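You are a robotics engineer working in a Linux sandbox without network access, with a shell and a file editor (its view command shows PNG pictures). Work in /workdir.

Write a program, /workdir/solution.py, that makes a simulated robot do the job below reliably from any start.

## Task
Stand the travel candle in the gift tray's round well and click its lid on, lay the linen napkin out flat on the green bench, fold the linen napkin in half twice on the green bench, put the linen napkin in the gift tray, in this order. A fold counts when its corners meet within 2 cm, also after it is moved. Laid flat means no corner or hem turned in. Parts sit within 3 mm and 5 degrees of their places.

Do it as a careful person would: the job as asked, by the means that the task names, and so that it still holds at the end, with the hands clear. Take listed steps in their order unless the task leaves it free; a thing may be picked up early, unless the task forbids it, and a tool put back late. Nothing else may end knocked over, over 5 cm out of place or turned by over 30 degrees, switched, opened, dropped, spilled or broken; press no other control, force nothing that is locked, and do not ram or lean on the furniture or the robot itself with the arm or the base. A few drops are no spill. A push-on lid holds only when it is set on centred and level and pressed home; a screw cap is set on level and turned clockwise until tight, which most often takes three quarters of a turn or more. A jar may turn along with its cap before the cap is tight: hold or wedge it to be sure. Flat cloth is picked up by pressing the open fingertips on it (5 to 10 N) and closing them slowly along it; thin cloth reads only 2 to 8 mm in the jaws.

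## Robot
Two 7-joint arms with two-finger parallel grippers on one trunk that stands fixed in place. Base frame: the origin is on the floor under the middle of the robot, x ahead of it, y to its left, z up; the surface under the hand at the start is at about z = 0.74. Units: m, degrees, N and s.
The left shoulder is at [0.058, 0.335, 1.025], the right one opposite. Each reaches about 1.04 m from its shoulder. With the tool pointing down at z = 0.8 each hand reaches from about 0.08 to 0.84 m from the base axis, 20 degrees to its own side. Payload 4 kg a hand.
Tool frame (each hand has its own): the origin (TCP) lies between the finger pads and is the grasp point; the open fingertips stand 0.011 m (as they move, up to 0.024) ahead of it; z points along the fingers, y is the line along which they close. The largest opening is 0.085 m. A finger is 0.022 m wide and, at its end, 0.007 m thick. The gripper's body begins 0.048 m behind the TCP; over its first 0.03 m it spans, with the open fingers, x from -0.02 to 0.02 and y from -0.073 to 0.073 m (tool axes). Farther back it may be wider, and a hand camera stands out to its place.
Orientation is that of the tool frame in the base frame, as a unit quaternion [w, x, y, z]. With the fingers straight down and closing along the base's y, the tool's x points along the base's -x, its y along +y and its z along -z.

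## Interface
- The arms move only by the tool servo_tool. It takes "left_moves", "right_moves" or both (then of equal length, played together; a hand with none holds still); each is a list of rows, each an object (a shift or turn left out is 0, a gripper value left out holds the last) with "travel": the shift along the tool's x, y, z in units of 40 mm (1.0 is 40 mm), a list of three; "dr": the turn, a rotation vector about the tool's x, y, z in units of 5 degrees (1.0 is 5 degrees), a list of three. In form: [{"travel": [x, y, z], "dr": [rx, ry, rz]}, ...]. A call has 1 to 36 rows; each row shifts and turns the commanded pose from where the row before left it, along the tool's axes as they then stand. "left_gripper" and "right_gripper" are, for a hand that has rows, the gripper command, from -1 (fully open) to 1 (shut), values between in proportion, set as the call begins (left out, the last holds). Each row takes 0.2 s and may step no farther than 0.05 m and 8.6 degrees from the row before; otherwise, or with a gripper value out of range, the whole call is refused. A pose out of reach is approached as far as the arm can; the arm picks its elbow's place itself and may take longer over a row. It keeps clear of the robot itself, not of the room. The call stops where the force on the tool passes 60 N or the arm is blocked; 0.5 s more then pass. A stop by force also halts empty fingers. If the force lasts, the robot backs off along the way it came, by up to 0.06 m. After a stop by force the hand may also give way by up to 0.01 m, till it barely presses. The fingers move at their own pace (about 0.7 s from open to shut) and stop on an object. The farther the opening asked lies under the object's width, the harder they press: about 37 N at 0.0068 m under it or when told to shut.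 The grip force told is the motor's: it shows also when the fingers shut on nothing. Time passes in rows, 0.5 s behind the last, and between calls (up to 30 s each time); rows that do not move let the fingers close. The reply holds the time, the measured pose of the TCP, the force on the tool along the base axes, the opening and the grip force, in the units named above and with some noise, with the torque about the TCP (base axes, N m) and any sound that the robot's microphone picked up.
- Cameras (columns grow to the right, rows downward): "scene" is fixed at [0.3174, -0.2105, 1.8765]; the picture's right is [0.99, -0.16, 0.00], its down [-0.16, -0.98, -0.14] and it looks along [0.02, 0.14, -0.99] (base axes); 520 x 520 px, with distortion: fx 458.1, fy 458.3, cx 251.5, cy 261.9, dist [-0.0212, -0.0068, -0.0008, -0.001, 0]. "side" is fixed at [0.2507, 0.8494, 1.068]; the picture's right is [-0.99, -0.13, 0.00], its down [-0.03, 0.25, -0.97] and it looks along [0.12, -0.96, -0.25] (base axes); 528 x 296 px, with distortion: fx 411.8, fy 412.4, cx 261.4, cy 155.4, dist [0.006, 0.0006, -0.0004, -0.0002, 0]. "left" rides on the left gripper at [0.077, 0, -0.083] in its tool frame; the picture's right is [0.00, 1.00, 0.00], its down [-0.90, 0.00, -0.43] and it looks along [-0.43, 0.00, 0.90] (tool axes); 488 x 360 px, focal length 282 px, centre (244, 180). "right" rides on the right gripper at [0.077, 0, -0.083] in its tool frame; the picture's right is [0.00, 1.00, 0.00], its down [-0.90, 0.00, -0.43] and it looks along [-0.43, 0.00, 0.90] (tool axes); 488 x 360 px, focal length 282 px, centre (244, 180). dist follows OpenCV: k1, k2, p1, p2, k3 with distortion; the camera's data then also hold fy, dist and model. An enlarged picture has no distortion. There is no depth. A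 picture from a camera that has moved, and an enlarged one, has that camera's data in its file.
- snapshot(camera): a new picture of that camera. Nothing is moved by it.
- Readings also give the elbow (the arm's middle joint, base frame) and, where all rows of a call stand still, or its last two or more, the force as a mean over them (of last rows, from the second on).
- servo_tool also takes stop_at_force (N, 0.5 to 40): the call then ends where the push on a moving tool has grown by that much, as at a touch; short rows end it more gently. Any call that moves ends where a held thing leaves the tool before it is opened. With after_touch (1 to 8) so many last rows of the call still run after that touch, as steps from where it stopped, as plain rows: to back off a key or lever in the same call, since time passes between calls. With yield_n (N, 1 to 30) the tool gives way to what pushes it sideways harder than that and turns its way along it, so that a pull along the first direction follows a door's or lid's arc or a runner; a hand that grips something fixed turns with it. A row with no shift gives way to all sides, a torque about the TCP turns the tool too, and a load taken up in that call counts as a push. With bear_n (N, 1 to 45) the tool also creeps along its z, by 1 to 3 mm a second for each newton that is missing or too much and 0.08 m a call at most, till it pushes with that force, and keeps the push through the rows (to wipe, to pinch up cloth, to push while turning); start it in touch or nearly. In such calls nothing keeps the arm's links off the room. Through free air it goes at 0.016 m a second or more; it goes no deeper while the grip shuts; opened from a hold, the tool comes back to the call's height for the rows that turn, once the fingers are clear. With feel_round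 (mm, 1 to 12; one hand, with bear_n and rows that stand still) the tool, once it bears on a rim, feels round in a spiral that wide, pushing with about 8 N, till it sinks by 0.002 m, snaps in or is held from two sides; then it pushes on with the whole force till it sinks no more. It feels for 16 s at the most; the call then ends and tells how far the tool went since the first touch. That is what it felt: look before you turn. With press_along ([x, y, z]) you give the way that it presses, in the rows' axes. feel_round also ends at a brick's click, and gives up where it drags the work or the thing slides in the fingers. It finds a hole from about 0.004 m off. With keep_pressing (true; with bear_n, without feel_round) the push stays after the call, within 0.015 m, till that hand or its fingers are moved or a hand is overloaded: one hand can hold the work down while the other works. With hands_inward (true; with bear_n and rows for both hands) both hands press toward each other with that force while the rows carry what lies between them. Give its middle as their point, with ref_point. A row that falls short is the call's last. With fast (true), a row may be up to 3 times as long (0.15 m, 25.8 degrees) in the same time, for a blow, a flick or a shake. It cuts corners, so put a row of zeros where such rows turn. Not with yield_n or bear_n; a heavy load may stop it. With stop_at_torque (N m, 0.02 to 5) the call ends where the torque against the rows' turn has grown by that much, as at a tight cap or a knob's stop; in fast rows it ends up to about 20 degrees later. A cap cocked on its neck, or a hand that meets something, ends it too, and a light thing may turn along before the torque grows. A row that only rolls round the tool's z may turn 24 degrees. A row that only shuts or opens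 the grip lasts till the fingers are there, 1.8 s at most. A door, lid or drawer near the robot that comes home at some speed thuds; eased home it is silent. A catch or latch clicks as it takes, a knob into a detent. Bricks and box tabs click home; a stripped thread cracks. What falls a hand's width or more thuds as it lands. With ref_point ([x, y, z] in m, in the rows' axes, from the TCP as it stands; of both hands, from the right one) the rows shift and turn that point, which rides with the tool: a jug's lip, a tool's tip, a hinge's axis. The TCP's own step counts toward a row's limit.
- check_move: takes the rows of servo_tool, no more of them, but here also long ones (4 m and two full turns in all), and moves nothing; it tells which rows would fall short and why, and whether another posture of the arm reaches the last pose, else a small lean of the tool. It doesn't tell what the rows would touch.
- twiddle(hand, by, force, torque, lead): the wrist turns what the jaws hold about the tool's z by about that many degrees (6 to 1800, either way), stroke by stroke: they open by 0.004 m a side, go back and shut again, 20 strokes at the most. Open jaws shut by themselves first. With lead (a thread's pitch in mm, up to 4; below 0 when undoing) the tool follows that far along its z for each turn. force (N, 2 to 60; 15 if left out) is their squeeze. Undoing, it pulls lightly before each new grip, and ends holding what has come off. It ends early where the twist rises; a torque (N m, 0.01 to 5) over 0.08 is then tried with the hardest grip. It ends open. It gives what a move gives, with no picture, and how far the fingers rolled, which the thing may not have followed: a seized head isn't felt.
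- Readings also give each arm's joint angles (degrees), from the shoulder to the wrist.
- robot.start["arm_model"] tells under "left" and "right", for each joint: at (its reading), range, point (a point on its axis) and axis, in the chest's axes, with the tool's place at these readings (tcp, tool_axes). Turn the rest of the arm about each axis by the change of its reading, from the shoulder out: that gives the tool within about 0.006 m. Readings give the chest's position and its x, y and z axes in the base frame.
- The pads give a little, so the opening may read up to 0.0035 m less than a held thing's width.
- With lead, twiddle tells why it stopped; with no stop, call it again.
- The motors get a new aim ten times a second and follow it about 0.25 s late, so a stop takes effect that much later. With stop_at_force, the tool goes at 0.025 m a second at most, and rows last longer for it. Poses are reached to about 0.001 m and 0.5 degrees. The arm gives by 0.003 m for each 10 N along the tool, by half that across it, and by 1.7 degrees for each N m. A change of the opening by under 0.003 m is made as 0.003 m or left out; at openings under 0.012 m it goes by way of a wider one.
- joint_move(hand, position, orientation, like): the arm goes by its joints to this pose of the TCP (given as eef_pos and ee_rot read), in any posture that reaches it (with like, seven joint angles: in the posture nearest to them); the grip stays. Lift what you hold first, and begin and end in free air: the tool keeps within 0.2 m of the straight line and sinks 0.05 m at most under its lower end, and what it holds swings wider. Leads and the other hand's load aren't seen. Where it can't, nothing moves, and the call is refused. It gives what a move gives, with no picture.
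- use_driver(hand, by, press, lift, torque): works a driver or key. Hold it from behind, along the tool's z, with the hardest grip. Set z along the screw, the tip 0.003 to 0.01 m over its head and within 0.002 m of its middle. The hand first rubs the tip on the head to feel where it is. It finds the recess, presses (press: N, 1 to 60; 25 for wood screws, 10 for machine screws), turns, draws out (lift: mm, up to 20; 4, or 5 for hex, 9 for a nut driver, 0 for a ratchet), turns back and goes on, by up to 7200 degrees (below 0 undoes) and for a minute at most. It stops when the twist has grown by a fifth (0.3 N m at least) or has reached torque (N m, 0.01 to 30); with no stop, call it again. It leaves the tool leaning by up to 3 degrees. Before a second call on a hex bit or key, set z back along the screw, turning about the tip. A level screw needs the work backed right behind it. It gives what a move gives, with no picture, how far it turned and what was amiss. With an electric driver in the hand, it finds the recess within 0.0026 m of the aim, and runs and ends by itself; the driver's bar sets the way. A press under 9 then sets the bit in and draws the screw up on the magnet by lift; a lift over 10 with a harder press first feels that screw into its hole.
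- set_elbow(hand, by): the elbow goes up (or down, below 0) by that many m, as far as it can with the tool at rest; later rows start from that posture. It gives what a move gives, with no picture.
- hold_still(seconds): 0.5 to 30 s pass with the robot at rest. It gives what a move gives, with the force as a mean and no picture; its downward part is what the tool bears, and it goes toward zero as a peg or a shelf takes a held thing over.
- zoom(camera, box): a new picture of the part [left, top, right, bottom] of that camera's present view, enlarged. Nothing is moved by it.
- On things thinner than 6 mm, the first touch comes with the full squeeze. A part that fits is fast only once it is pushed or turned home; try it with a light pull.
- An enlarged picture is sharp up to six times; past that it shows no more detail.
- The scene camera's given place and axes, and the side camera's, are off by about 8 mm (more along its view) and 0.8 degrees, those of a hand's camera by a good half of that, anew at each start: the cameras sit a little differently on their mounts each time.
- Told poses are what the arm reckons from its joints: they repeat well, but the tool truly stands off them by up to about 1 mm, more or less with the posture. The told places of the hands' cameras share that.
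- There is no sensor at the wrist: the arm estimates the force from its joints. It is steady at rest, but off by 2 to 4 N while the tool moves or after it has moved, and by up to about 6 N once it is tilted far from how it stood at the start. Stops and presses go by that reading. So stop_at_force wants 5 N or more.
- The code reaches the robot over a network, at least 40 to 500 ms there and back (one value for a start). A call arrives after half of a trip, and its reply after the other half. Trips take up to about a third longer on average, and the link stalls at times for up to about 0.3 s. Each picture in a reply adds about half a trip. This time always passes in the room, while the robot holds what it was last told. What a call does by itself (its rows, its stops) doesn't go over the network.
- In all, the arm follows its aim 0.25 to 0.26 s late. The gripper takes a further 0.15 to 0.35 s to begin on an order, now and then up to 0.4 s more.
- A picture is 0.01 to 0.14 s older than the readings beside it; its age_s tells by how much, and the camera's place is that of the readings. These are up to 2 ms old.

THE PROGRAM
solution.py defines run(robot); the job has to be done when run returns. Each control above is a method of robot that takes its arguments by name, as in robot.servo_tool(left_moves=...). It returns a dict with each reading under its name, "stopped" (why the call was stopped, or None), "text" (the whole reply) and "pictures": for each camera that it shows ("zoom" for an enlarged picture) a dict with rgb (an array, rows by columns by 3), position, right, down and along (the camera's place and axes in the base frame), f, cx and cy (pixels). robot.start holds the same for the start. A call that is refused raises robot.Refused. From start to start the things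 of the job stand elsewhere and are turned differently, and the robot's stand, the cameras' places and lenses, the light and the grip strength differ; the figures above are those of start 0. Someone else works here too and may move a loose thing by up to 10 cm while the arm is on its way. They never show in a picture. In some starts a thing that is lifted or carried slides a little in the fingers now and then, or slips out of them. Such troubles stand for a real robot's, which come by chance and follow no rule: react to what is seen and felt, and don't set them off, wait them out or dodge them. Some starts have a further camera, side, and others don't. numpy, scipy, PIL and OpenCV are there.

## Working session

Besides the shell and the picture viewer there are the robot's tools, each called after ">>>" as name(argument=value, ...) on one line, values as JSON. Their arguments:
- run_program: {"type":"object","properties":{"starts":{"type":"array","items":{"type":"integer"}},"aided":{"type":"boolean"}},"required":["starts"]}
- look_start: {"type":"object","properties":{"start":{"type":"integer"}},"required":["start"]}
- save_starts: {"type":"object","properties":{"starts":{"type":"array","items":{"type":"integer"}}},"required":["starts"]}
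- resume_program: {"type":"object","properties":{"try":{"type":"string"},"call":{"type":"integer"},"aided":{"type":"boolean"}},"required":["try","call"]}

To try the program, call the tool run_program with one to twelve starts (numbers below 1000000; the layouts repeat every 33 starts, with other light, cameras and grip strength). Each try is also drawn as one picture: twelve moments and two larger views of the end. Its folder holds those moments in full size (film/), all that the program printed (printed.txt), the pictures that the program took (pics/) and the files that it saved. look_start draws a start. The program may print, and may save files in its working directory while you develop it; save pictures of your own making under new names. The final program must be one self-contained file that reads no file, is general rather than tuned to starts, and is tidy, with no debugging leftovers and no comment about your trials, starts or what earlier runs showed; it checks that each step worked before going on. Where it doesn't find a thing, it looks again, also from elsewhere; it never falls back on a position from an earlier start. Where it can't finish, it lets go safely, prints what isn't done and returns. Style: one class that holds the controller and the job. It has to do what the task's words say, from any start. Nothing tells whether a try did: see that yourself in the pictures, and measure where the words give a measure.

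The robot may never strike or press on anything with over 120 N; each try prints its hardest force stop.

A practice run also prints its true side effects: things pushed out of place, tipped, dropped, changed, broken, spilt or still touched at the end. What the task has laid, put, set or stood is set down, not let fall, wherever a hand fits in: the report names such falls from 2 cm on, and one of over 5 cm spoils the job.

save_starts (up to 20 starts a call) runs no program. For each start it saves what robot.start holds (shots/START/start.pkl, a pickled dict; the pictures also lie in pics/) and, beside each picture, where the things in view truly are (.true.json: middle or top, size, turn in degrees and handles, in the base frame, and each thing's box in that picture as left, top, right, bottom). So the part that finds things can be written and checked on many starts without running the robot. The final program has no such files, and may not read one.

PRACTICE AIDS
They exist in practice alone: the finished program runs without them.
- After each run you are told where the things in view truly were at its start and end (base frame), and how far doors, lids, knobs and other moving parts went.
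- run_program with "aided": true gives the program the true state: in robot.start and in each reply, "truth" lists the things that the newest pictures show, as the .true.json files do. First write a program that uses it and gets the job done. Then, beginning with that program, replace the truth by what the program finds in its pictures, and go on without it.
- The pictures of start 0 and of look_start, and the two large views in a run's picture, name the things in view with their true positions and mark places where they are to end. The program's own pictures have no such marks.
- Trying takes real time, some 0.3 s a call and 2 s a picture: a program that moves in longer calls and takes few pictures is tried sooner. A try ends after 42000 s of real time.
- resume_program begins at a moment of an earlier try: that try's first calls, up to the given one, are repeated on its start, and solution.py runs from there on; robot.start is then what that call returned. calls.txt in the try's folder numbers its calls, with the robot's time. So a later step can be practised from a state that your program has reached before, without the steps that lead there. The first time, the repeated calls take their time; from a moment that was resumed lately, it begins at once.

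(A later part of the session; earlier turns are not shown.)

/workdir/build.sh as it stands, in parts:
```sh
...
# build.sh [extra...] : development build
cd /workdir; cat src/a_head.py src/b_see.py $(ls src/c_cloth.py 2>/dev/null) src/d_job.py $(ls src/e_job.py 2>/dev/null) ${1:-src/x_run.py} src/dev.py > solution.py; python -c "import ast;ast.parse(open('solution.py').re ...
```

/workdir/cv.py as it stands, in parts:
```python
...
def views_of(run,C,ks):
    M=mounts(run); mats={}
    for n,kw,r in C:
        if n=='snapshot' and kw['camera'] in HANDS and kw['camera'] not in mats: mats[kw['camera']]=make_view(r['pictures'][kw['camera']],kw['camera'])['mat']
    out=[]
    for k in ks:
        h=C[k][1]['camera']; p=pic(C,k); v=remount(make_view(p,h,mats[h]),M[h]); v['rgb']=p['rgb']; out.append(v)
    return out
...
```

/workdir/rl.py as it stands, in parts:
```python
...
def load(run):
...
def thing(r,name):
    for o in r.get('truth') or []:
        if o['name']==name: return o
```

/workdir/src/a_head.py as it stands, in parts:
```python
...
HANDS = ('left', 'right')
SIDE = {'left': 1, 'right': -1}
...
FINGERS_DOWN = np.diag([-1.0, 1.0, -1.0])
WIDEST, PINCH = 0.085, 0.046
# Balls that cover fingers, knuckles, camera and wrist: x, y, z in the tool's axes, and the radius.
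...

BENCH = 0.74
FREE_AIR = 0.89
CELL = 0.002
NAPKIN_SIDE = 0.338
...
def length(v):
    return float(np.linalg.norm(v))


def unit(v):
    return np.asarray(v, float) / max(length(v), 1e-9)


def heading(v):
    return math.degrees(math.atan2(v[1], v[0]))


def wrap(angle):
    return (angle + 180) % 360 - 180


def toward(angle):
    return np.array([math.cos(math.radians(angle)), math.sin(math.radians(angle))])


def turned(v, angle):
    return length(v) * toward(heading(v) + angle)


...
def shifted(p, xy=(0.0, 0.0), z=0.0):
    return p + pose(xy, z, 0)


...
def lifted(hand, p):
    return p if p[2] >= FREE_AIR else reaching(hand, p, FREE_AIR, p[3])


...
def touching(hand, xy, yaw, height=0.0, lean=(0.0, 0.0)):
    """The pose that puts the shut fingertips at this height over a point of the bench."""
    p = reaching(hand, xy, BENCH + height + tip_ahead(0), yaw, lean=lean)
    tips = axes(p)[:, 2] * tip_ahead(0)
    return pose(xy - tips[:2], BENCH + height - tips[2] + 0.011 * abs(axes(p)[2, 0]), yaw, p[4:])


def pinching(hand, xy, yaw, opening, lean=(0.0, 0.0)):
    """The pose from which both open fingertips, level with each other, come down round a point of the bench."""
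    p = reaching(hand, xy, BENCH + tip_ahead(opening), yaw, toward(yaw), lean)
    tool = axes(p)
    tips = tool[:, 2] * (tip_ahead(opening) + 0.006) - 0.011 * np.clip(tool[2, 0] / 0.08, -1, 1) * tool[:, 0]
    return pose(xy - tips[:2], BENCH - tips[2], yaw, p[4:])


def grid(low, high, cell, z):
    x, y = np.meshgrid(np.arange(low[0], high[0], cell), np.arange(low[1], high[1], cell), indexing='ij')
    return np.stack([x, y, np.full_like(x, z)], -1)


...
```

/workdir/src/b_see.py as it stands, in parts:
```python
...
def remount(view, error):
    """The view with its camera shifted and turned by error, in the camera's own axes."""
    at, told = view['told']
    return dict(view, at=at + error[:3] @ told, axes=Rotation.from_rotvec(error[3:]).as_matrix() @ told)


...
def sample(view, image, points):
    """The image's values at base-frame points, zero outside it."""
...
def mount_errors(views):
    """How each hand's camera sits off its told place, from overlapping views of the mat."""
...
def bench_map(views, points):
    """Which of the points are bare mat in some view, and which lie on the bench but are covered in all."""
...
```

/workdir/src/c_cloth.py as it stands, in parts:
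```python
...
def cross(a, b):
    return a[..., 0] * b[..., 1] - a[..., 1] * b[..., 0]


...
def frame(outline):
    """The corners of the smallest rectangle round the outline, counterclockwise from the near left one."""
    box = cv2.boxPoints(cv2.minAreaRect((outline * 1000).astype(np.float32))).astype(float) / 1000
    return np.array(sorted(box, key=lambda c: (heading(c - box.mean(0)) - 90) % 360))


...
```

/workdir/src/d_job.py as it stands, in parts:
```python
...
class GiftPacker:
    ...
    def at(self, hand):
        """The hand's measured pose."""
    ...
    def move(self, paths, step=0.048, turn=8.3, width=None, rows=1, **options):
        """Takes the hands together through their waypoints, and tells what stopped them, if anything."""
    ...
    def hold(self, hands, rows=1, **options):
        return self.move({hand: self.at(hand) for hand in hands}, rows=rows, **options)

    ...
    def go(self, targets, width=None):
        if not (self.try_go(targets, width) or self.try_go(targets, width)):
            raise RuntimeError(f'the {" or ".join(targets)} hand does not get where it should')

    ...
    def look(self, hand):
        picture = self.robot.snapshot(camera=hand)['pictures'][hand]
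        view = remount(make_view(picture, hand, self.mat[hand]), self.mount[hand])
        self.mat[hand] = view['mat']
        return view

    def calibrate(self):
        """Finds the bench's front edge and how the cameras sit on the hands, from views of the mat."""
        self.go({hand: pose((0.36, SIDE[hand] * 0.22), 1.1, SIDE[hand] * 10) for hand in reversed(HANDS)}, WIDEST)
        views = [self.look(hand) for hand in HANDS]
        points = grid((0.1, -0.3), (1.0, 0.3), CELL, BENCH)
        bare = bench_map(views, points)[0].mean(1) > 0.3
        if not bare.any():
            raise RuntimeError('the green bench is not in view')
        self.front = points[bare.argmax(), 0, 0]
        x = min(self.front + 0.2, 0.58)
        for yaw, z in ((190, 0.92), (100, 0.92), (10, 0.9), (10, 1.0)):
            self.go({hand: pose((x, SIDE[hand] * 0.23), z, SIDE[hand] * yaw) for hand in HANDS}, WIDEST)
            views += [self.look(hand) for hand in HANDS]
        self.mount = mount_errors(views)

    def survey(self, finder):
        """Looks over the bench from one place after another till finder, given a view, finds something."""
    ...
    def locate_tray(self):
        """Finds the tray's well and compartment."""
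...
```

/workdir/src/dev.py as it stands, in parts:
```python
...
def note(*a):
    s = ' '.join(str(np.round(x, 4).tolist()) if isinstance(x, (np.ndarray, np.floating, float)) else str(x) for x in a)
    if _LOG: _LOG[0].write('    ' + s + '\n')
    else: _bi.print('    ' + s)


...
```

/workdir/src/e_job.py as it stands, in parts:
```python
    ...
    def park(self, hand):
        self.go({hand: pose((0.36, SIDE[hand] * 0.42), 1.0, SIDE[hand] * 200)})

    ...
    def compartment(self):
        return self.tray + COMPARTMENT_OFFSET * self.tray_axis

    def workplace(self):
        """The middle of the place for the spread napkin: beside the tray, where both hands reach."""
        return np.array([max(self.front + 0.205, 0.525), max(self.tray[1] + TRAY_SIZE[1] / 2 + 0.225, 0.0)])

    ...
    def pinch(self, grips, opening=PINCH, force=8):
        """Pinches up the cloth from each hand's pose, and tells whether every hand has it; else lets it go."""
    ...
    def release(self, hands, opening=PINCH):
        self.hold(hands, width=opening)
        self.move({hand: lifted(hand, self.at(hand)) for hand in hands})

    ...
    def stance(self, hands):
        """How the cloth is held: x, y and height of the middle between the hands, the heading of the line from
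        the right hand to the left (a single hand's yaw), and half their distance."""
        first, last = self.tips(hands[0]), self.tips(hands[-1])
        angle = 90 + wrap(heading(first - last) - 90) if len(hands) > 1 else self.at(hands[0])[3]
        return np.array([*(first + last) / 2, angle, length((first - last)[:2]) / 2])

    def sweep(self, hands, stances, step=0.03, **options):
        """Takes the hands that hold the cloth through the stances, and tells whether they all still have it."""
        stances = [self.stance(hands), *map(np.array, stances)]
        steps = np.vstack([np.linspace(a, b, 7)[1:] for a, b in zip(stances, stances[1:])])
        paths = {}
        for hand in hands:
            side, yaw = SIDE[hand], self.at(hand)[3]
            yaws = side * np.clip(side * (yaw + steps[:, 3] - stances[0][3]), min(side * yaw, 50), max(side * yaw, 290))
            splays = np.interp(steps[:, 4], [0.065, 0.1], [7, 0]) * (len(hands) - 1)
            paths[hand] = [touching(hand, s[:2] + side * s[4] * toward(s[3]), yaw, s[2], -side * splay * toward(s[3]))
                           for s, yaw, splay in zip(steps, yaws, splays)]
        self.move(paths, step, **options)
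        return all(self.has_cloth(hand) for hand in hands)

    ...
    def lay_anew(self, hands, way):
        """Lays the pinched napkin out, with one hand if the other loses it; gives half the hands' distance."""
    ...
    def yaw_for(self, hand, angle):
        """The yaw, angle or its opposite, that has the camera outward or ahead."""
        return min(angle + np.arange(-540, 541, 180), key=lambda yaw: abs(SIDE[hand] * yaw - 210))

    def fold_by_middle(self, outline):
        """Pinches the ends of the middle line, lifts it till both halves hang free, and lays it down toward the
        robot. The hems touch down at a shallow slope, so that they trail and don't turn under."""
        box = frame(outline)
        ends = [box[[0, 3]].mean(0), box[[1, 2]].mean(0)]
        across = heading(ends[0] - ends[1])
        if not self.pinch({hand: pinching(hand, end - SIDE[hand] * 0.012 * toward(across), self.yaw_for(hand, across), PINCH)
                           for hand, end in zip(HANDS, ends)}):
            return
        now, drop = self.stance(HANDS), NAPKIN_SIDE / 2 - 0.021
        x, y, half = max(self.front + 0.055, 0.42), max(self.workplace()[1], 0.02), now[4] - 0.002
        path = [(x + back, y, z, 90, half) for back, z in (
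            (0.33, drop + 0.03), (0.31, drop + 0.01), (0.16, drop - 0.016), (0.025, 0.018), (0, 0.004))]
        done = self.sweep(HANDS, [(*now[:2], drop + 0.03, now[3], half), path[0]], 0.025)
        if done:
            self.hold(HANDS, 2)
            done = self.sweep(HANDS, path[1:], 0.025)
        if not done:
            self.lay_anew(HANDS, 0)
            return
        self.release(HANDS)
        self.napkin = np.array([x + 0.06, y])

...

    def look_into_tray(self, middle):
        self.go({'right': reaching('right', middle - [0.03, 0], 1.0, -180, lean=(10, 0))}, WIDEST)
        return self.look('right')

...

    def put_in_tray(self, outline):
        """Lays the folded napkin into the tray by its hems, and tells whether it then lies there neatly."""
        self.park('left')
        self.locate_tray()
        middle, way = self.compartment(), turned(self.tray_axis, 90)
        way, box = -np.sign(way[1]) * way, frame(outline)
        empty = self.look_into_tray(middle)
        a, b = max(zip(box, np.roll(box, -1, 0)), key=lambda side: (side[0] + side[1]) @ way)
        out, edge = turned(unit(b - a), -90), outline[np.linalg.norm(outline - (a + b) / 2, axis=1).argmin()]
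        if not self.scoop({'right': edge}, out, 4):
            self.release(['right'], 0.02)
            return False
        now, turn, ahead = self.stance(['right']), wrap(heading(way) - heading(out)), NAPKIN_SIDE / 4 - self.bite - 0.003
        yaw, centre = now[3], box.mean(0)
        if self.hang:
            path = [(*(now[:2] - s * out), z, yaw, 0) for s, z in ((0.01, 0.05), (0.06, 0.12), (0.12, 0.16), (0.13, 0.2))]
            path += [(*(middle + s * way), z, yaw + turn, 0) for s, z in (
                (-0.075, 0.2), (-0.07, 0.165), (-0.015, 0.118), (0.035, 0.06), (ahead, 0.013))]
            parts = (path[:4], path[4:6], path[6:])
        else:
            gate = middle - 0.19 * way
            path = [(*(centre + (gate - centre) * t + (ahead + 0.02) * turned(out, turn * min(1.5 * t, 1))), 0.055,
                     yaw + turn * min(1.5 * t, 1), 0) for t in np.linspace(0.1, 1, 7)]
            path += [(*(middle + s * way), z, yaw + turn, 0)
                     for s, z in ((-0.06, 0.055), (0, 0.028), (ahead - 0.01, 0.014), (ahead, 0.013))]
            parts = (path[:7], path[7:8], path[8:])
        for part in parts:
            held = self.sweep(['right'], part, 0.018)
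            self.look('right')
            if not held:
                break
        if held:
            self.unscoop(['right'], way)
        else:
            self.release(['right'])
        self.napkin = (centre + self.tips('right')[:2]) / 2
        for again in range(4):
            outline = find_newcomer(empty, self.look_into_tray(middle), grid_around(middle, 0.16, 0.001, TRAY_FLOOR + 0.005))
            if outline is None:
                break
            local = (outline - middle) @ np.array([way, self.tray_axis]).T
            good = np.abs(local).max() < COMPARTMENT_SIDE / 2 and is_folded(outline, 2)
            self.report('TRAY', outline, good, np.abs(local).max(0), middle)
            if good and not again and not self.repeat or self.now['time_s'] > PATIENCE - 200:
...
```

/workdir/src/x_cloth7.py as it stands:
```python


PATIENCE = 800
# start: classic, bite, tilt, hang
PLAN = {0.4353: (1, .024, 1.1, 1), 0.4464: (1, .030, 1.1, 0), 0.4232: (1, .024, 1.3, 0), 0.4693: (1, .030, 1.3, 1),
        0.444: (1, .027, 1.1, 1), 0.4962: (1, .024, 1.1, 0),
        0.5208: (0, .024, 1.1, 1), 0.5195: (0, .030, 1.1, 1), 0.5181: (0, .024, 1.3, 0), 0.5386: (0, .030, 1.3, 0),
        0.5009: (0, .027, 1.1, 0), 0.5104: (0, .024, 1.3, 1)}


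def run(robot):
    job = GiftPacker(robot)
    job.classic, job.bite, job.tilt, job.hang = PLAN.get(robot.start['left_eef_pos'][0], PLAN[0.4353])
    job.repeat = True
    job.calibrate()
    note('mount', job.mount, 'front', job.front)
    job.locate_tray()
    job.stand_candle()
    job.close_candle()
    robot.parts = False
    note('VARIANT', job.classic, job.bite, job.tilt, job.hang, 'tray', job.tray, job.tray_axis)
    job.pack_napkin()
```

View /workdir/v/m.png

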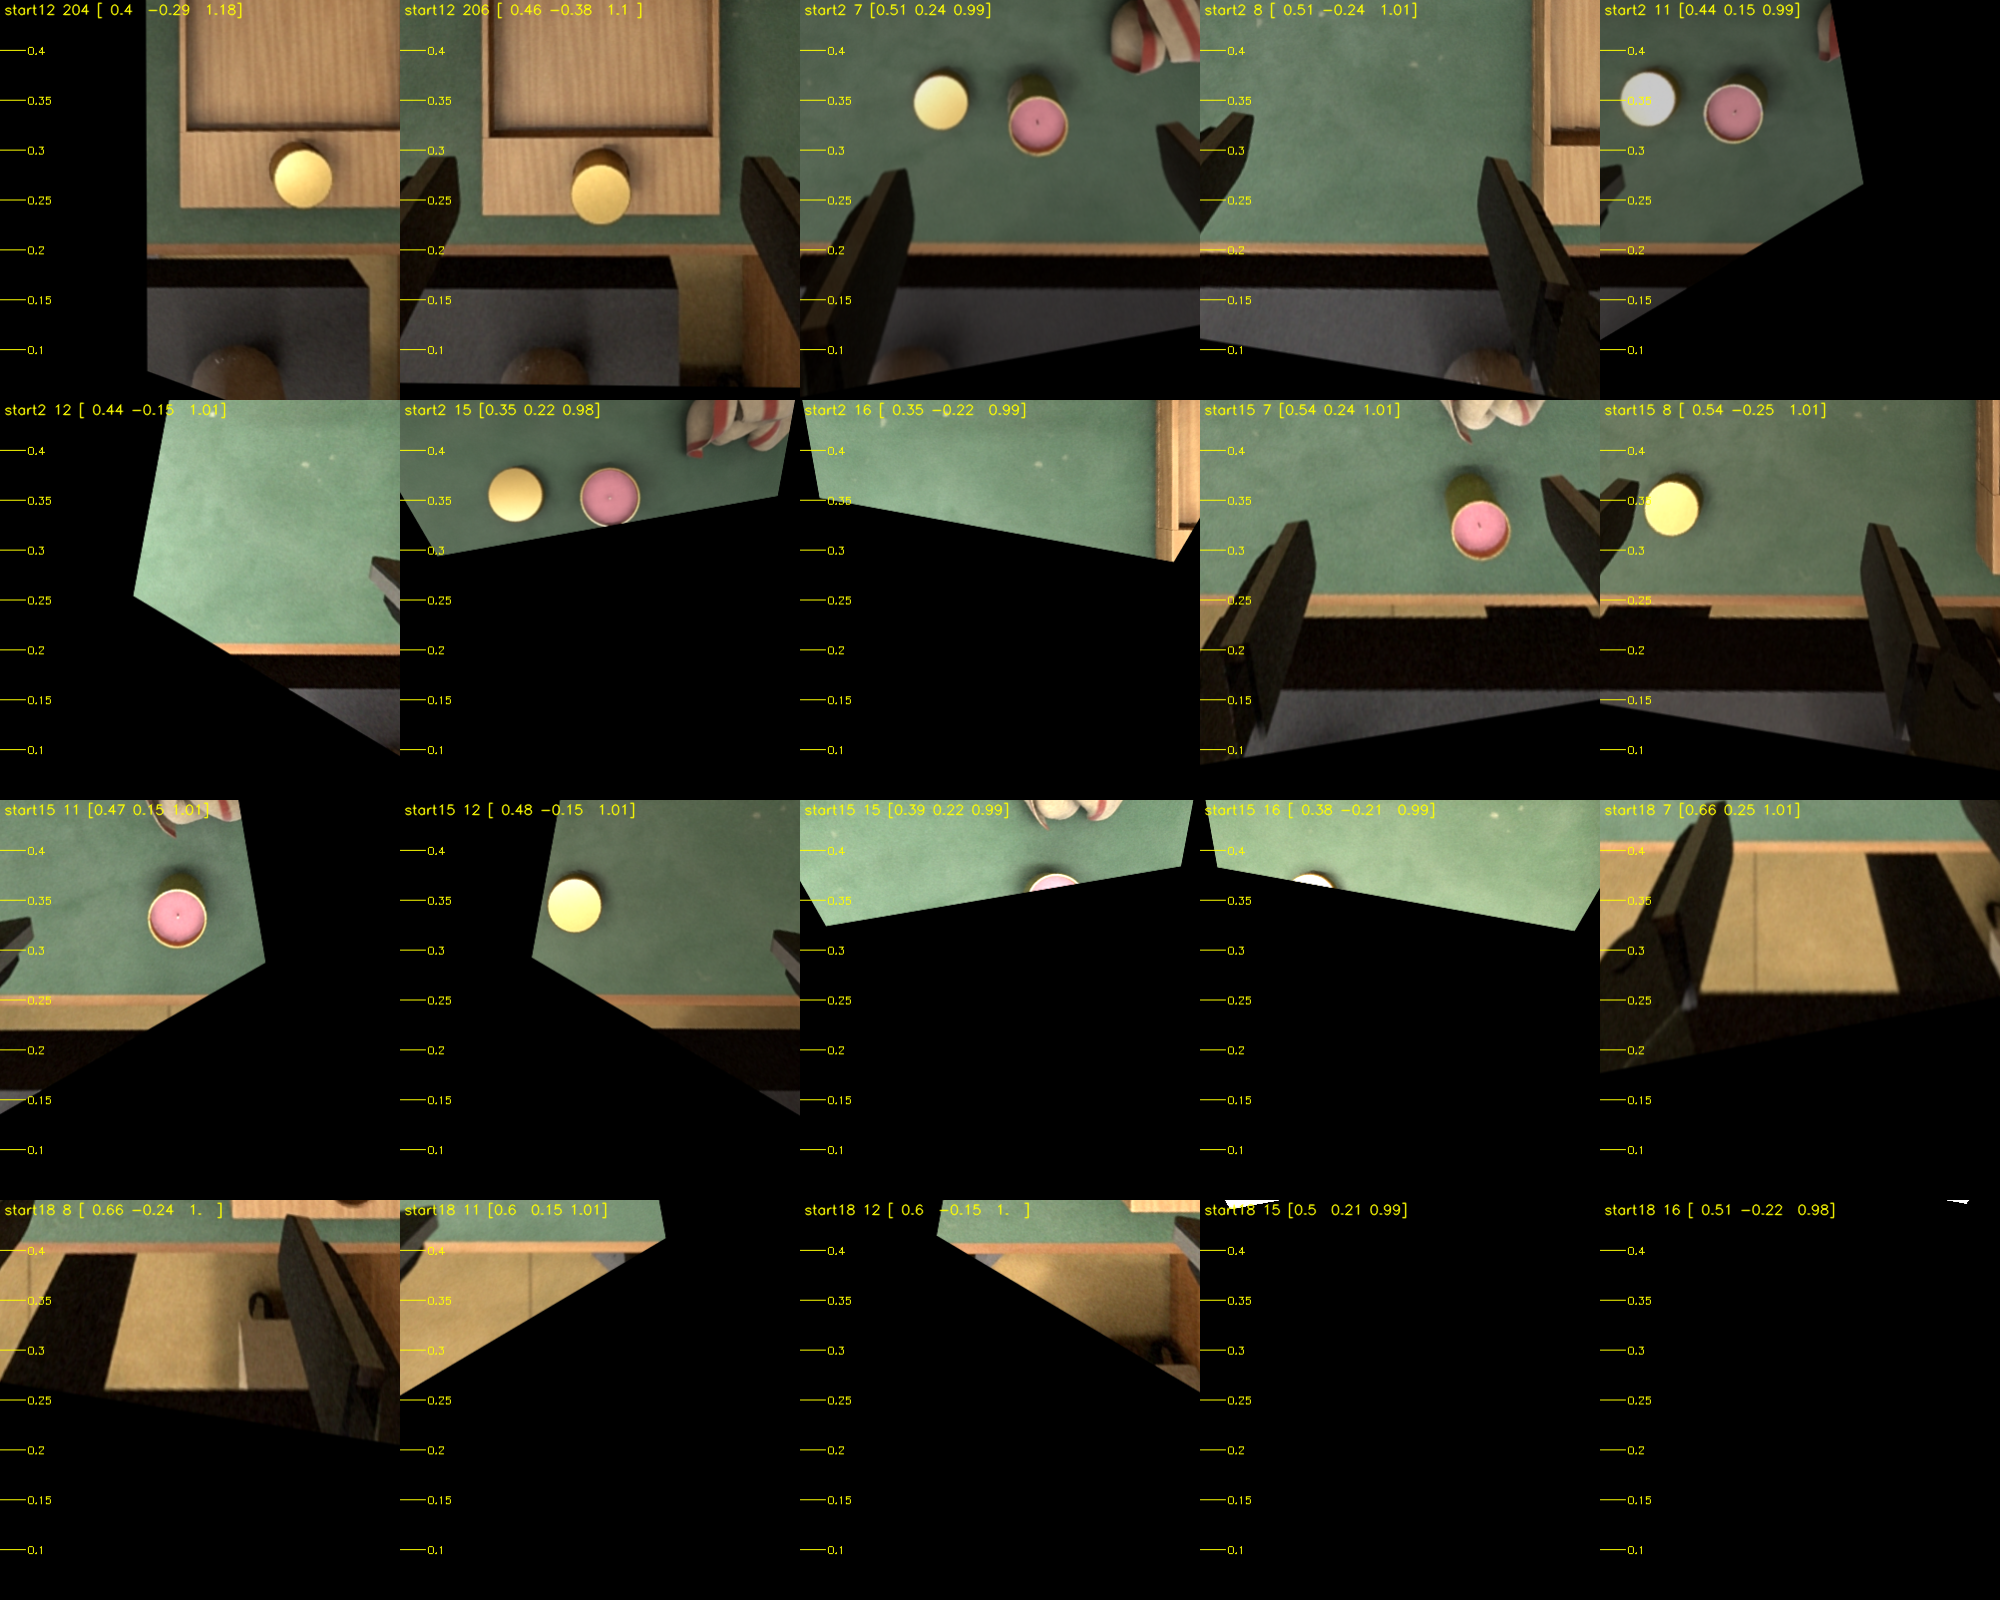

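```bash
cd /workdir; sed -n '/def lay_down/,/def scoop/p' old/e_job_012.py; cat src/x_cloth5.py | tail -30; cat an6.py | head -40; cat h.py; cat fake.py
```

```text
    def lay_down(self, hands, end, way, angle, drop, floor):
        """Lifts what the hands hold till it hangs free, and lays it down along the way, with the hands at end."""
        now = self.stance(hands)
        half, height = max(now[4] - 0.002, 0), drop + floor + 0.025
        path = [(*(end - back * way), z, angle, half) for back, z in (
            (drop + 0.14, height), (drop + 0.015, drop - 0.03), (0.015, floor + 0.012), (0, floor))]
        up = self.sweep(hands, [(*now[:2], height, now[3], half)], 0.025)
        self.look(hands[0])
        return up and self.sweep(hands, path[:1], 0.025) and self.hold(hands, 3) is None and self.sweep(hands, path[1:], 0.02)

    def yaw_for(self, hand, angle, turn):
        """The yaw, angle or its opposite, that leaves the wrist room for a turn."""
        return min(angle + np.arange(-540, 541, 180), key=lambda yaw: abs(SIDE[hand] * (yaw + turn / 2) - 170))

    def fold_once(self, outline, offset):
        """Lifts the napkin by the ends of its middle line, so that both halves hang together, and lays it down."""
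        box = frame(outline)
        ends, size = [box[[0, 3]].mean(0), box[[1, 2]].mean(0)], sides(box).mean()
        across = heading(ends[0] - ends[1])
        grips = {hand: pinching(hand, end + offset * toward(across + 90) - SIDE[hand] * 0.012 * toward(across),
                                self.yaw_for(hand, across, 25 - across), PINCH) for hand, end in zip(HANDS, ends)}
        if not self.pinch(grips):
            return False
        self.napkin = self.workplace() + [0.025, -0.02]
        done = self.lay_down(HANDS, self.napkin + (size / 4 - 0.022) * toward(-65), toward(-65), 25, size / 2 - 0.02, 0.004)
        self.look('left')
        self.release(HANDS)
        return done

    def long_middles(self, outline):
        """The middles of the long edges of the napkin folded once, left one first."""
        box = frame(outline)
        k = int(length(box[0] - box[1]) < length(box[1] - box[2]))
        ends = sorted([box[[k, k + 1]].mean(0), box[[k + 2, (k + 3) % 4]].mean(0)], key=lambda p: -p[1])
        return [outline[np.linalg.norm(outline - end, axis=1).argmin()] for end in ends], heading(ends[0] - ends[1])

    def fold_again(self, outline, lean):
        ends, across = self.long_middles(outline)
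        size, out = sides(frame(outline))[1], toward(across)
        grips = {'left': pinching('left', ends[0] - 0.005 * out, across + 180, PINCH, -lean * out),
                 'right': pinching('right', ends[1] + 0.008 * out, across - 360, PINCH, 7 * out)}
        if not self.pinch(grips):
            return False
        for _ in range(3):
            self.look('left')
            if self.width('left') > 0.003:
                break
            self.stroke({'left': -0.007 * out}, width=PINCH)
            self.move({'left': shifted(self.at('left'), z=0.03)})
            self.look('left')
            if not self.pinch({'left': grips['left']}):
                self.release(['right'])
                return False
        end = np.array([max(self.front + 0.09, 0.44), self.workplace()[1]])
        done = self.lay_down(HANDS, end, toward(180), 90, size / 2 - 0.02, 0.007)
        self.look('left')
        self.release(HANDS)
        self.napkin = end + [0.06, 0]
        return done

    def scoop(self, edge, out, yaw, bite):
        job.fold_again(outline, lean)
        outline = state('FOLD2')
        if np.abs(sides(frame(outline)) - size / 2).max() < 0.03:
            break
    job.locate_tray()
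    lay = turned(job.tray_axis, 90)
    lay = lay if lay[1] < 0 else -lay
    middle = job.tray + COMPARTMENT_OFFSET * job.tray_axis
    for to_tray in (False, True):
        box = frame(outline)
        edge = box[[0, 1]].mean(0)
        out = turned(unit(box[1] - box[0]), -90)
        edge = outline[np.linalg.norm(outline - edge, axis=1).argmin()]
        way = lay if to_tray else toward(180)
        turn = wrap(heading(way) - heading(out))
        yaw = job.yaw_for('right', heading(out) + 90, 90)
        job.park('left')
        if not job.scoop(edge, out, yaw, bite):
            job.unscoop(out, bite + 0.009)
            bite = 0.055
            outline = state('MISS')
            continue
        end = middle + (size / 4 - bite + 0.004) * lay if to_tray else edge - (bite - 0.004) * out
        job.lay_down(['right'], end, way, yaw + turn, size / 2 - bite, 0.012 if to_tray else 0.008)
        job.unscoop(way, bite - 0.003)
        if not to_tray:
            outline = state('MOVED')
    job.go({'right': reaching('right', middle - [0.03, 0], 1.0, -180, lean=(10, 0))}, WIDEST)
    job.look('right')
    note('DONE', gaps(robot))
import sys
from cv import *
for run in sys.argv[1:]:
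    C=load(run); lo=mark(run,'FLAT')[0]
    for k in range(lo,min(lo+70,len(C))):
        n,kw,r=C[k]
        if n=='servo_tool' and 'bear_n' in kw and len(kw.get('left_moves',kw.get('right_moves')))>=6:
            s=f'{run} #{k} F{kw["bear_n"]}'
            for h in HANDS:
                if h+'_moves' in kw:
                    q=r[h+'_ee_rot']; R=Rotation.from_quat(q[1:]+q[:1]).as_matrix(); w=r[h+'_width']; p=np.array(r[h+'_eef_pos'])
                    z=[min((p+R[:,2]*tip_ahead(w)+sg*R[:,1]*(w/2+.0035)+a*0.011*R[:,0])[2] for a in (1,-1))*1e3-740 for sg in (1,-1)]
                    M=np.array(r[h+'_moment'])-np.array(C[k-1][2][h+'_moment'])
                    s+=f' | {h[0]} w{w*1e3:.1f} z {z[0]:.1f} {z[1]:.1f} leanx{np.degrees(np.arcsin(R[2,0])):.1f} Fz{r[h+"_wrist_force"][2]:.1f} Mx{M@R[:,0]:.2f} -> {C[k+2][2].get(h+"_width",0)*1e3:.1f}'
            print(s)
import sys; sys.path.insert(0,'/workdir')
from cv import *
from st import groups
from fake import G,Fake,load
J=G['GiftPacker']
def outl(run,i): return pickle.load(open(f'ds/{run}.pkl','rb'))[i]['napkin']
def rect(c,a,b,t=0):
    pts=grid_around(c,.3,.0015,0); d=pts[...,:2]-c; o=trace((abs(d@toward(t))<a/2)&(abs(d@toward(t+90))<b/2),pts); return {'outline':o,'red':np.zeros(len(o),bool),'whole':True}
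FRONT=float(sys.argv[1]); TY=float(sys.argv[2]); X=max(FRONT+.205,.525); Y=max(TY+.336,0)
def cal(s): s.front=FRONT; s.well=np.array([FRONT+.08,TY]); s.tray=s.well+[.111,0]; s.tray_axis=np.array([-1.,0])
J.calibrate=cal
for n in ('locate_tray','stand_candle','close_candle'): setattr(J,n,lambda s:None)
J.see_napkin=lambda s:seq.pop(0); J.look=lambda s,h:None; J.report=lambda *a:None
G['find_newcomer']=lambda *a:rect((FRONT+.224,TY),.17,.17)['outline']
o=Fake.servo_tool
def st_(s,**k):
    r=o(s,**k)
    for h in HANDS: r[h+'_width']=max(r[h+'_width'],0.004)
    ps={h:job_at(r,h) for h in HANDS}
    if V: print({a.replace('_moves','').replace('_gripper','G'):(len(b) if 'moves' in a else round(b,2)) for a,b in k.items()},*[np.round(ps[h],3) for h in HANDS if h+'_moves' in k],'gap %.3f'%gap(*[arm_balls(h,ps[h]) for h in HANDS]))
    return r
def job_at(r,h):
    j=J.__new__(J); j.now=r; return j.at(h)
Fake.servo_tool=st_
st=load('008_start2')[0][2]
for x,V in ((0.4353,int(sys.argv[3])==1),(0.5181,int(sys.argv[3])==0)):
    st=dict(st,left_eef_pos=[x,.2,1.0],right_eef_pos=[.45,-.2,1.0]); print('=====',x)
    seq=([outl('008_start28',0),outl('012_start27',2)] if not V else [])+[outl('013_start5',7),outl('013_start5',7),outl('013_start5',7),rect((X,Y),.336,.336),rect((X+.085 if x<.5 else max(FRONT+.115,.48),Y),.168,.336,3),rect((X+.085 if x<.5 else max(FRONT+.115,.48),Y-.085),.17,.17,3)]
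    try: G['_run'](Fake(st))
    except IndexError: print('end')
# dry run: replays a recorded run's pictures with a perfect robot, to catch coding errors
import sys,pickle,numpy as np
from rl import *
from scipy.spatial.transform import Rotation
src=open('solution.py').read(); G={}; exec(src,G)
class Fake:
    Refused=type('Refused',(Exception,),{})
    def __init__(s,start): s.start=start; s.r=dict(start); s.r['pictures']={}; s.r['stopped']=None; s.r['text']=''
    def _fix(s,h):
        p=np.array(s.r[h+'_eef_pos']); q=s.r[h+'_ee_rot']; R=Rotation.from_quat(q[1:]+q[:1]).as_matrix()
        sd=G['SIDE'][h]; yaw=G['heading'](-R[:2,0]); az=G['heading'](p-G['SHOULDER'][h])
        s.r[h+'_joint angles']=[0]*6+[G['wrap'](sd*(az-yaw)+180)]
    def servo_tool(s,**k):
        s.r=dict(s.r)
        for h in ('left','right'):
            if h+'_moves' in k:
                p=np.array(s.r[h+'_eef_pos']); q=s.r[h+'_ee_rot']; R=Rotation.from_quat(q[1:]+q[:1])
                rows=k[h+'_moves']; assert len(rows)<=36
                for m in rows[:len(rows)//3+1 if 'stop_at_force' in k else 99]:
                    assert np.linalg.norm(m['travel'])*.04<=.05*(3 if k.get('fast') else 1) and np.linalg.norm(m['dr'])*5<=8.6*(3 if k.get('fast') else 1),m
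                    p=p+R.apply(np.array(m['travel'])*.04); R=R*Rotation.from_rotvec(np.array(m['dr'])*5,degrees=True)
                x,y,z,w=R.as_quat(); s.r[h+'_eef_pos']=p.tolist(); s.r[h+'_ee_rot']=[w,x,y,z]; s._fix(h)
                if h+'_gripper' in k: s.r[h+'_width']=max(0.002,(1-k[h+'_gripper'])/2*.085)
        return s.r
    def joint_move(s,hand,position,orientation,like):
        s.r=dict(s.r); s.r[hand+'_eef_pos']=position; s.r[hand+'_ee_rot']=list(orientation); s._fix(hand); return s.r
    def snapshot(s,camera): return s.r
```

```bash
cd /workdir; cat src/b_see.py
```

```text
# ------------------------------------------------------------------------ pictures and masks

def blur(image, sigma):
    return cv2.GaussianBlur(np.asarray(image, np.float32), (0, 0), sigma)


def disc(radius):
    return cv2.getStructuringElement(cv2.MORPH_ELLIPSE, (2 * int(radius) + 1,) * 2)


def shrink(mask, radius):
    return cv2.erode(mask.astype(np.uint8), disc(radius)) > 0


def grow(mask, radius):
    return cv2.dilate(mask.astype(np.uint8), disc(radius)) > 0


def depth(mask):
    """How many cells deep each cell lies in the mask."""
    return cv2.distanceTransform(mask.astype(np.uint8), cv2.DIST_L2, 5)


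def blobs(mask):
    """The mask's connected parts, the largest first."""
    _, labels, stats, _ = cv2.connectedComponentsWithStats(mask.astype(np.uint8))
    return [labels == k + 1 for k in np.argsort(-stats[1:, cv2.CC_STAT_AREA])[:12]]


def make_view(picture, hand, mat=None):
    """A hand camera's picture with its geometry, and its colours relative to the bench's green mat."""
    told = np.array([picture['right'], picture['down'], picture['along']], float)
    view = {'hand': hand, 'told': (np.array(picture['position'], float), told), 'f': picture['f'],
            'centre': np.array([picture['cx'], picture['cy']]) - 0.5}
    soft = np.log(blur(picture['rgb'], 0.8) + 4)
    v, u = (np.indices(soft.shape[:2]) - view['centre'][::-1, None, None]) / view['f']
    view['clear'] = (v < 0.10) | (np.abs(u) < 0.25)
    if mat is None:
        green = (soft[..., 0] < soft[..., 1] - 0.1) & (soft[..., 2] < soft[..., 1] + 0.1) & (soft[..., 1] > 3.5)
        mat = np.median(soft[green & view['clear']], 0)
    log = soft - mat
    view.update(mat=mat, log=log, warm=log[..., 0] - log[..., 1], blue=log[..., 2] - log[..., 1])
    return remount(view, np.zeros(6))


def remount(view, error):
    """The view with its camera shifted and turned by error, in the camera's own axes."""
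    at, told = view['told']
    return dict(view, at=at + error[:3] @ told, axes=Rotation.from_rotvec(error[3:]).as_matrix() @ told)


def project(view, points):
    """Pixel coordinates of base-frame points."""
    d = (np.asarray(points, float) - view['at']) @ view['axes'].T
    return d[..., :2] / np.maximum(d[..., 2:], 1e-6) * view['f'] + view['centre']


def rays(view, pixels):
    """Base-frame directions through pixels."""
    d = (np.asarray(pixels, float) - view['centre']) / view['f']
    return np.concatenate([d, np.ones_like(d[..., :1])], -1) @ view['axes']


def on_plane(view, pixels, z):
    d = rays(view, pixels)
    return view['at'] + d * ((z - view['at'][2]) / d[..., 2:])


def sample(view, image, points):
    """The image's values at base-frame points, zero outside it."""
    uv = np.clip(project(view, points), -9, 9999).astype(np.float32)
    count = uv[..., 0].size
    rows = np.resize(uv.reshape(-1, 2), (-(-count // 512) * 512, 2)).reshape(-1, 512, 2)
    values = cv2.remap(np.asarray(image, np.float32), rows, None, cv2.INTER_LINEAR)
    return values.reshape(-1, *image.shape[2:])[:count].reshape(uv.shape[:-1] + image.shape[2:])


# ------------------------------------------------------------------------ camera calibration

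def mat_texture(view, points):
    """The mat's mottling seen from above, and where the view shows it."""
    bare = view['clear'] & (np.abs(view['warm']) < 0.22) & (np.abs(view['blue']) < 0.2) & (view['log'][..., 1] > -0.6)
    bare &= rays(view, np.indices(bare.shape)[::-1].transpose(1, 2, 0))[..., 2] < -0.55
    seen = shrink(grow(sample(view, bare, points) > 0.5, 3), 8)
    grey = sample(view, view['log'].mean(2), points) * seen
    band = blur(grey, 1.0) / (blur(seen, 1.0) + 1e-3) - blur(grey, 5) / (blur(seen, 5) + 1e-3)
    return (np.clip(band, -0.06, 0.06) * seen).astype(np.float32), seen


def mat_matches(views, points, reach, half=20):
    """Pixel pairs that show the same patch of the mat in two views."""
    maps = [mat_texture(v, points) for v in views]
    cell, wide, found = points[1, 0, 0] - points[0, 0, 0], half + reach, []
    for a, b in itertools.combinations(range(len(views)), 2):
        both = cv2.blur((maps[a][1] & maps[b][1]).astype(np.float32), (2 * half + 1,) * 2)
        here, there = [], []
        for i, j in itertools.product(*(range(wide, n - wide, half) for n in both.shape)):
            if both[i, j] < 0.85:
                continue
            area = maps[b][0][i - wide:i + wide + 1, j - wide:j + wide + 1]
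            patch = maps[a][0][i - half:i + half + 1, j - half:j + half + 1]
            score = cv2.matchTemplate(area, patch, cv2.TM_CCOEFF_NORMED)
            p, q = np.unravel_index(score.argmax(), score.shape)
            if score[p, q] > 0.5 and 0 < min(p, q) and max(p, q) < 2 * reach:
                low, high = score[[p - 1, p], [q, q - 1]], score[[p + 1, p], [q, q + 1]]
                shift = np.array([p, q]) - reach + (low - high) / (2 * (low + high) - 4 * score[p, q] - 1e-9)
                here.append(points[i, j])
                there.append(points[i, j] + np.append(shift * cell, 0))
        if here:
            found.append((a, b, project(views[a], here), project(views[b], there)))
    return found


def mount_errors(views):
    """How each hand's camera sits off its told place, from overlapping views of the mat."""
    spots = np.array([v['at'][:2] for v in views])
    points = grid(spots.min(0) - 0.25, spots.max(0) + 0.25, 0.0015, BENCH)
    spread, errors = np.tile([0.004] * 3 + [0.008] * 3, 2), np.zeros(12)

    def mounted(e):
        return [remount(v, (e * spread).reshape(2, 6)[HANDS.index(v['hand'])]) for v in views]

    def misfit(e, matches):
        m = mounted(e)
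        gaps = [on_plane(m[a], p, BENCH) - on_plane(m[b], q, BENCH) for a, b, p, q in matches]
        return np.concatenate([g[:, :2].ravel() / 0.0006 for g in gaps] + [e])

    for reach in (14, 4):
        matches = mat_matches(mounted(errors), points, reach)
        for scale in (8, 1):
            errors = least_squares(misfit, errors, args=(matches,), loss='cauchy', f_scale=scale).x
    return dict(zip(HANDS, (errors * spread).reshape(2, 6)))


# ------------------------------------------------------------ finding tray, candle and lid

def bench_map(views, points):
    """Which of the points are bare mat in some view, and which lie on the bench but are covered in all."""
    bare, seen = np.zeros((2,) + points.shape[:2], bool)
    for view in views:
        green = (view['warm'] < 0.2) & (np.abs(view['blue']) < 0.22) & (view['log'][..., 1] > -1.1)
        shown, green = np.moveaxis(sample(view, np.dstack([view['clear'], green]), points), -1, 0)
        seen |= shown > 0.99
        bare |= (shown > 0.99) & (green > 0.5)
    bare = shrink(grow(bare, 2), 2)
    bench = np.zeros(bare.shape, np.uint8)
    wide = [m for m in blobs(shrink(bare, 4)) if m.sum() > 2000]
    if wide:
        cv2.fillConvexPoly(bench, cv2.convexHull(cv2.findNonZero(np.any(wide, 0).astype(np.uint8))), 1)
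    bench = grow(bench, 4)
    return bare & bench, seen & ~bare & bench


def outline_score(view, kind, centres, gap):
    """How well the edge of a round thing shows, were the middle of its top at each of the centres."""
    shape = ROUND[kind]
    out = np.array([np.append(toward(a), 0) for a in np.arange(0, 360, 7.5)])
    far = (out * (centres.reshape(-1, 3).mean(0) + shape['radius'] * out - view['at'])).sum(1) > 0
    edge = shape['radius'] * out - np.outer(far, [0, 0, shape['far_drop']])
    image = np.dstack([view['blue'] if kind == 'candle' else view['log'], np.ones(view['blue'].shape)])
    inner, outer = (sample(view, image, centres[..., None, :] + edge + s * gap * out) for s in (-1, 1))
    step = (inner - outer)[..., :-1]
    step = {'candle': step[..., 0], 'well': -step.mean(-1), 'lid': np.linalg.norm(step, axis=-1)}[kind]
    return (np.tanh(step / shape['contrast']) * (inner[..., -1] * outer[..., -1] > 0.99)).mean(-1)


def fit_round(view, kind, guess, reach, ways=((1, 0, 0), (0, 1, 0))):
    """The middle of a round thing's top, sought along two ways from the guess, and how well it shows."""
    centre = np.array(guess, float)
    for span, cell, gap in ((reach, 0.001, 0.0016), (0.0016, 0.0002, 0.0008)):
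        centres = centre + grid_around((0, 0), span, cell, 0)[..., :2] @ np.asarray(ways, float)
        score = outline_score(view, kind, centres, gap)
        centre = centres[np.unravel_index(score.argmax(), score.shape)]
    return centre, float(outline_score(view, kind, centre, 0.0016))


def has_colour(view, kind):
    """The pixels that have the pink of the wax or the gold, or glare, of the lid."""
    if kind == 'candle':
        return (view['warm'] > 0.42) & (view['blue'] > 0.16)
    light = view['log'][..., 1]
    return (view['warm'] > 0.22) & (view['blue'] < np.interp(light, [0.5, 0.8], [-0.2, -0.1])) | (light > 0.8)


def spot_round(view, kind, guess, reach):
    """The middle of the top of the candle, lid or well near the guess, or None."""
    top, score = fit_round(view, kind, guess, reach)
    top[:2] -= ROUND[kind]['bias'] * unit((top - view['at'])[:2])
    if kind == 'well':
        return top if score > 0.3 else None
    patch = grid_around((0, 0), 0.03, 0.001, 0)
    radius, colour = np.linalg.norm(patch, axis=-1), sample(view, has_colour(view, kind), top + patch)
    alone = kind == 'lid' or colour[radius > 0.027].mean() < 0.12
    return top if score > 0.3 and colour[radius < 0.017].mean() > 0.85 and alone else None


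def find_round(view, kind):
    """The middle of the top of the candle or the lid where it stands on the bench, or None."""
    points = grid_around(view['at'], 0.5, CELL, BENCH + ROUND[kind]['height'])
    deep = depth(bench_map([view], points)[1] & (sample(view, has_colour(view, kind), points) > 0.5)) * CELL
    peaks = (deep > 0.014) & (deep < 0.034) & (deep >= cv2.dilate(deep, disc(15)))
    tops = [spot_round(view, kind, points[blob].mean(0), 0.008) for blob in blobs(grow(peaks, 2))]
    return max((t for t in tops if t is not None), key=lambda t: outline_score(view, kind, t, 0.0016), default=None)


def find_tray(view):
    """The middle of the wood that shows on the bench and, if that is the whole tray, its long axis."""
    points = grid_around(view['at'], 0.6, CELL, TRAY_TOP)
    covered = bench_map([view], points)[1]
    wood = sample(view, (view['warm'] > 0.25) & (view['blue'] < -0.06), points) > 0.5
    for blob in blobs(shrink(covered, 5)):
        if (blob & wood).sum() > max(0.6 * blob.sum(), 0.004 / CELL ** 2):
            box = cv2.minAreaRect((points[grow(blob, 5)][:, :2] * 1000).astype(np.float32))
            corners = cv2.boxPoints(box).astype(float) / 1000
            short, long = sorted(np.diff(corners[:3], axis=0), key=length)
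            whole = np.abs([length(long), length(short)] - TRAY_SIZE).max() < 0.025
            return corners.mean(0), unit(long) if whole else None
    return None, None
```

```bash
cd /workdir; cp src/e_job.py old/e_job_014.py; cp src/d_job.py old/d_job_014.py; python - <<'E'
import re
s=open('src/e_job.py').read()
s=s.replace("""            splays = np.interp(steps[:, 4], [0.065, 0.1], [7, 0]) * (len(hands) - 1)
            paths[hand] = [touching(hand, s[:2] + side * s[4] * toward(s[3]), yaw, s[2], -side * splay * toward(s[3]))
                           for s, yaw, splay in zip(steps, yaws, splays)]
""","""            splays = np.interp(steps[:, 4], [0.08, 0.11], [10, 0]) * (len(hands) - 1)
            paths[hand] = [touching(hand, s[:2] + side * s[4] * toward(s[3]), yaw, s[2],
                                    [np.interp(s[0], [0.12, 0.31], [-35, 0]), 0] - side * splay * toward(s[3]))
                           for s, yaw, splay in zip(steps, yaws, splays)]
""")
a=s.index("    def fold_by_middle"); b=s.index("    def look_into_tray")
s=s[:a]+'''    def lay_over_edge(self, floor):
        """Lifts the pinched middle line till both halves hang free, and draws them onto the bench over its front
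        edge, so that no hem can turn under."""
        now, edge, y = self.stance(HANDS), self.front - MARGIN, max(self.workplace()[1], 0.02)
        back, half = min(0.06, edge - 0.15), now[4] - 0.002
        path = [(edge + ahead, y, z, 90, half) for ahead, z in (
            (-back, 0.18), (-back / 2, 0.1), (0.06, 0.075), (0.195, 0.02), (0.22, floor))]
        done = self.sweep(HANDS, [(*now[:2], 0.18, now[3], half)], 0.025)
        self.peek('lifted')
        done = done and self.sweep(HANDS, path[:1], 0.025)
        self.peek('beyond')
        done = done and self.sweep(HANDS, path[1:3], 0.015)
        self.peek('edge')
        done = done and self.sweep(HANDS, path[3:], 0.02)
        if not done:
            self.lay_anew(HANDS, 0)
            return
        self.release(HANDS)
        self.napkin = np.array([edge + 0.15, y])

    def peek(self, tag):
        note('PEEK', tag, *(self.width(h) for h in HANDS))
        for hand in HANDS:
            self.look(hand)

    def fold_once(self, outline):
        box = frame(outline)
        ends = [box[[0, 3]].mean(0), box[[1, 2]].mean(0)]
        across = heading(ends[0] - ends[1])
        if self.pinch({hand: pinching(hand, end - SIDE[hand] * 0.012 * toward(across), self.yaw_for(hand, across), PINCH)
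                       for hand, end in zip(HANDS, ends)}):
            self.lay_over_edge(0.004)

    def fold_again(self, outline):
        """Pinches both layers at the middles of the crease and of the hems, and folds."""
        box = frame(outline)
        crease, hem = (outline[np.linalg.norm(outline - box[k].mean(0), axis=1).argmin()] for k in ([2, 3], [0, 1]))
        out = turned(unit(box[0] + box[3] - box[1] - box[2]), -90)
        crease, hem = (box.mean(0) + (end - box.mean(0)) @ out * out for end in (crease, hem))
        crease = hem + out * min(length(crease - hem), 0.169)
        (crease_in, crease_lean), (hem_in, hem_lean), force = self.double
        grips = {'left': pinching('left', crease - crease_in * out, heading(out) + 180, PINCH, -crease_lean * out),
                 'right': pinching('right', hem + hem_in * out, heading(out) - 180, PINCH, hem_lean * out)}
        if self.pinch(grips, force=force):
            self.lay_over_edge(0.007)

    def scoop(self, edge, out, yaw):
        """One finger holds the folded napkin down while the other pushes its crease up against it."""
        opening = BITE + 0.009
        p = pinching('right', edge + (opening / 2 - BITE) * out, yaw, opening, -3.5 * out)
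        self.go({'right': shifted(p, z=0.04)}, opening)
        self.move({'right': shifted(p, z=0.012)}, 0.02)
        self.move({'right': shifted(p, z=0.002)}, 0.005)
        self.hold(['right'], 7, bear_n=8)
        start = self.at('right')
        for width in [*np.arange(opening - 0.008, 0.014, -0.007), 0]:
            xy = start[:2] - (opening - max(width, 0.008)) / 2 * out
            self.move({'right': shifted(self.at('right'), xy - self.at('right')[:2])}, rows=2, bear_n=8, width=width)
        self.hold(['right'])
        self.look('right')
        note('W scoop', self.width('right'))
        return self.width('right') > 0.0025

    def unscoop(self, out):
        """Sets the scooped crease down and lets it go, with the inner finger staying where it is."""
        self.hold(['right'], 5, bear_n=5)
        for width in np.linspace(self.width('right'), 0.024, 3)[1:]:
            self.move({'right': shifted(self.at('right'), (width - self.width('right')) / 2 * out)}, rows=2, bear_n=5, width=width)
        self.look('right')
        self.move({'right': lifted('right', self.at('right'))})

'''+s[b:]
a=s.index("    def put_in_tray"); b=s.index("        self.napkin = (centre + self.tips")
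s=s[:a]+'''    def put_in_tray(self, outline):
        """Draws the folded napkin by its crease over the rim into the tray; tells whether it then lies there neatly."""
        self.park('left')
        self.locate_tray()
        middle, way = self.compartment(), turned(self.tray_axis, 90)
        way, box = -np.sign(way[1]) * way, frame(outline)
        empty = self.look_into_tray(middle)
        out = turned(unit(box[3] - box[2]), -90)
        edge = outline[np.linalg.norm(outline - box[2:].mean(0), axis=1).argmin()]
        turn, yaw, ahead = wrap(heading(way) - heading(out)), heading(out) - 90, NAPKIN_SIDE / 4 - BITE + 0.004
        if not self.scoop(edge, out, yaw):
            self.unscoop(out)
            return False
        centre, gate = box.mean(0), middle - 0.19 * way
        bend = centre + out * cross(gate - centre, way) / cross(out, way)
        path = [(*((1 - t) ** 2 * centre + 2 * t * (1 - t) * bend + t ** 2 * gate + (ahead + 0.01) * turned(out, turn * min(1.3 * t, 1))),
                 min(0.02 + 0.1 * t, 0.055), yaw + turn * min(1.3 * t, 1), 0) for t in np.linspace(0.1, 1, 10)]
        path += [(*(middle + s * way), z, yaw + turn, 0)
                 for s, z in ((-0.06, 0.055), (0, 0.028), (ahead - 0.01, 0.014), (ahead, 0.013))]
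        for part in (path[:10], path[10:]):
            held = self.sweep(['right'], part, 0.015)
            self.look('right')
            if not held:
                break
        if held:
            self.unscoop(way)
        else:
            self.release(['right'])
'''+s[b:]
open('src/e_job.py','w').write(s)
s=open('src/a_head.py').read()
s=s.replace("WIDEST, PINCH = 0.085, 0.046","WIDEST, PINCH, BITE = 0.085, 0.046, 0.03").replace("BENCH = 0.74\n","BENCH = 0.74\nMARGIN = 0.01\n")
open('src/a_head.py','w').write(s)
s=open('src/d_job.py').read()
s=s.replace("""        points = grid((0.1, -0.3), (1.0, 0.3), CELL, BENCH)
        bare = bench_map(views, points)[0].mean(1) > 0.3
        if not bare.any():
            raise RuntimeError('the green bench is not in view')
        self.front = points[bare.argmax(), 0, 0]
        x = min(self.front + 0.2, 0.58)
""","""        x = min(find_front(views) + 0.2, 0.58)
""").replace("""        self.mount = mount_errors(views)
""","""        self.mount = mount_errors(views)
        self.front = find_front([remount(view, self.mount[view['hand']]) for view in views])
""")
open('src/d_job.py','w').write(s)
s=open('src/b_see.py').read()
s=s.replace("def outline_score(","""def find_front(views):
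    \"\"\"How far ahead the green mat begins.\"\"\"
    points = grid((0.1, -0.3), (1.0, 0.3), CELL, BENCH)
    light = np.any([sample(v, v['log'][..., 1] > -0.6, points) > 0.5 for v in views], 0)
    bare = (bench_map(views, points)[0] & light).mean(1) > 0.3
    if not bare.any():
        raise RuntimeError('the green bench is not in view')
    return points[bare.argmax(), 0, 0]


def outline_score(""",1)
open('src/b_see.py','w').write(s)
E
./build.sh src/x_cloth7.py; cat build.sh lib.py | head -30; python - <<'E'
from cv import *
import glob,os
for r in sorted(glob.glob('runs/01[34]*')):
    run=os.path.basename(r); C=load(run); ks=[k for k in range(1,30) if C[k][0]=='snapshot'][:10]
    T=thing(C[0][2],'gift tray') or [thing(C[k][2],'gift tray') for k in ks if thing(C[k][2],'gift tray')][0]
    print(run,round(find_front(views_of(run,C,ks)),3),round(find_front(views_of(run,C,ks[:2])),3),round(T['centre'][0]-0.195,3))
E
```

```text
#!/bin/bash
# build.sh [extra...] : development build
cd /workdir; cat src/a_head.py src/b_see.py $(ls src/c_cloth.py 2>/dev/null) src/d_job.py $(ls src/e_job.py 2>/dev/null) ${1:-src/x_run.py} src/dev.py > solution.py; python -c "import ast;ast.parse(open('solution.py').read())"
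import time,pickle,json,glob,sys,os
for f in ('a_head','b_see','c_cloth'):
    if os.path.exists(f'/workdir/src/{f}.py'): exec(open(f'/workdir/src/{f}.py').read())
from rl import *
np.set_printoptions(precision=3,suppress=True,linewidth=200)
def TT(s): return {o['name']:o for o in json.load(open(f'/workdir/shots/{s%33}/pics/000_scene.true.json'))['things'] if 'top' in o or o['name']!='gift tray'}Traceback (most recent call last):
  File "<stdin>", line 6, in <module>
KeyError: 'centre'
```

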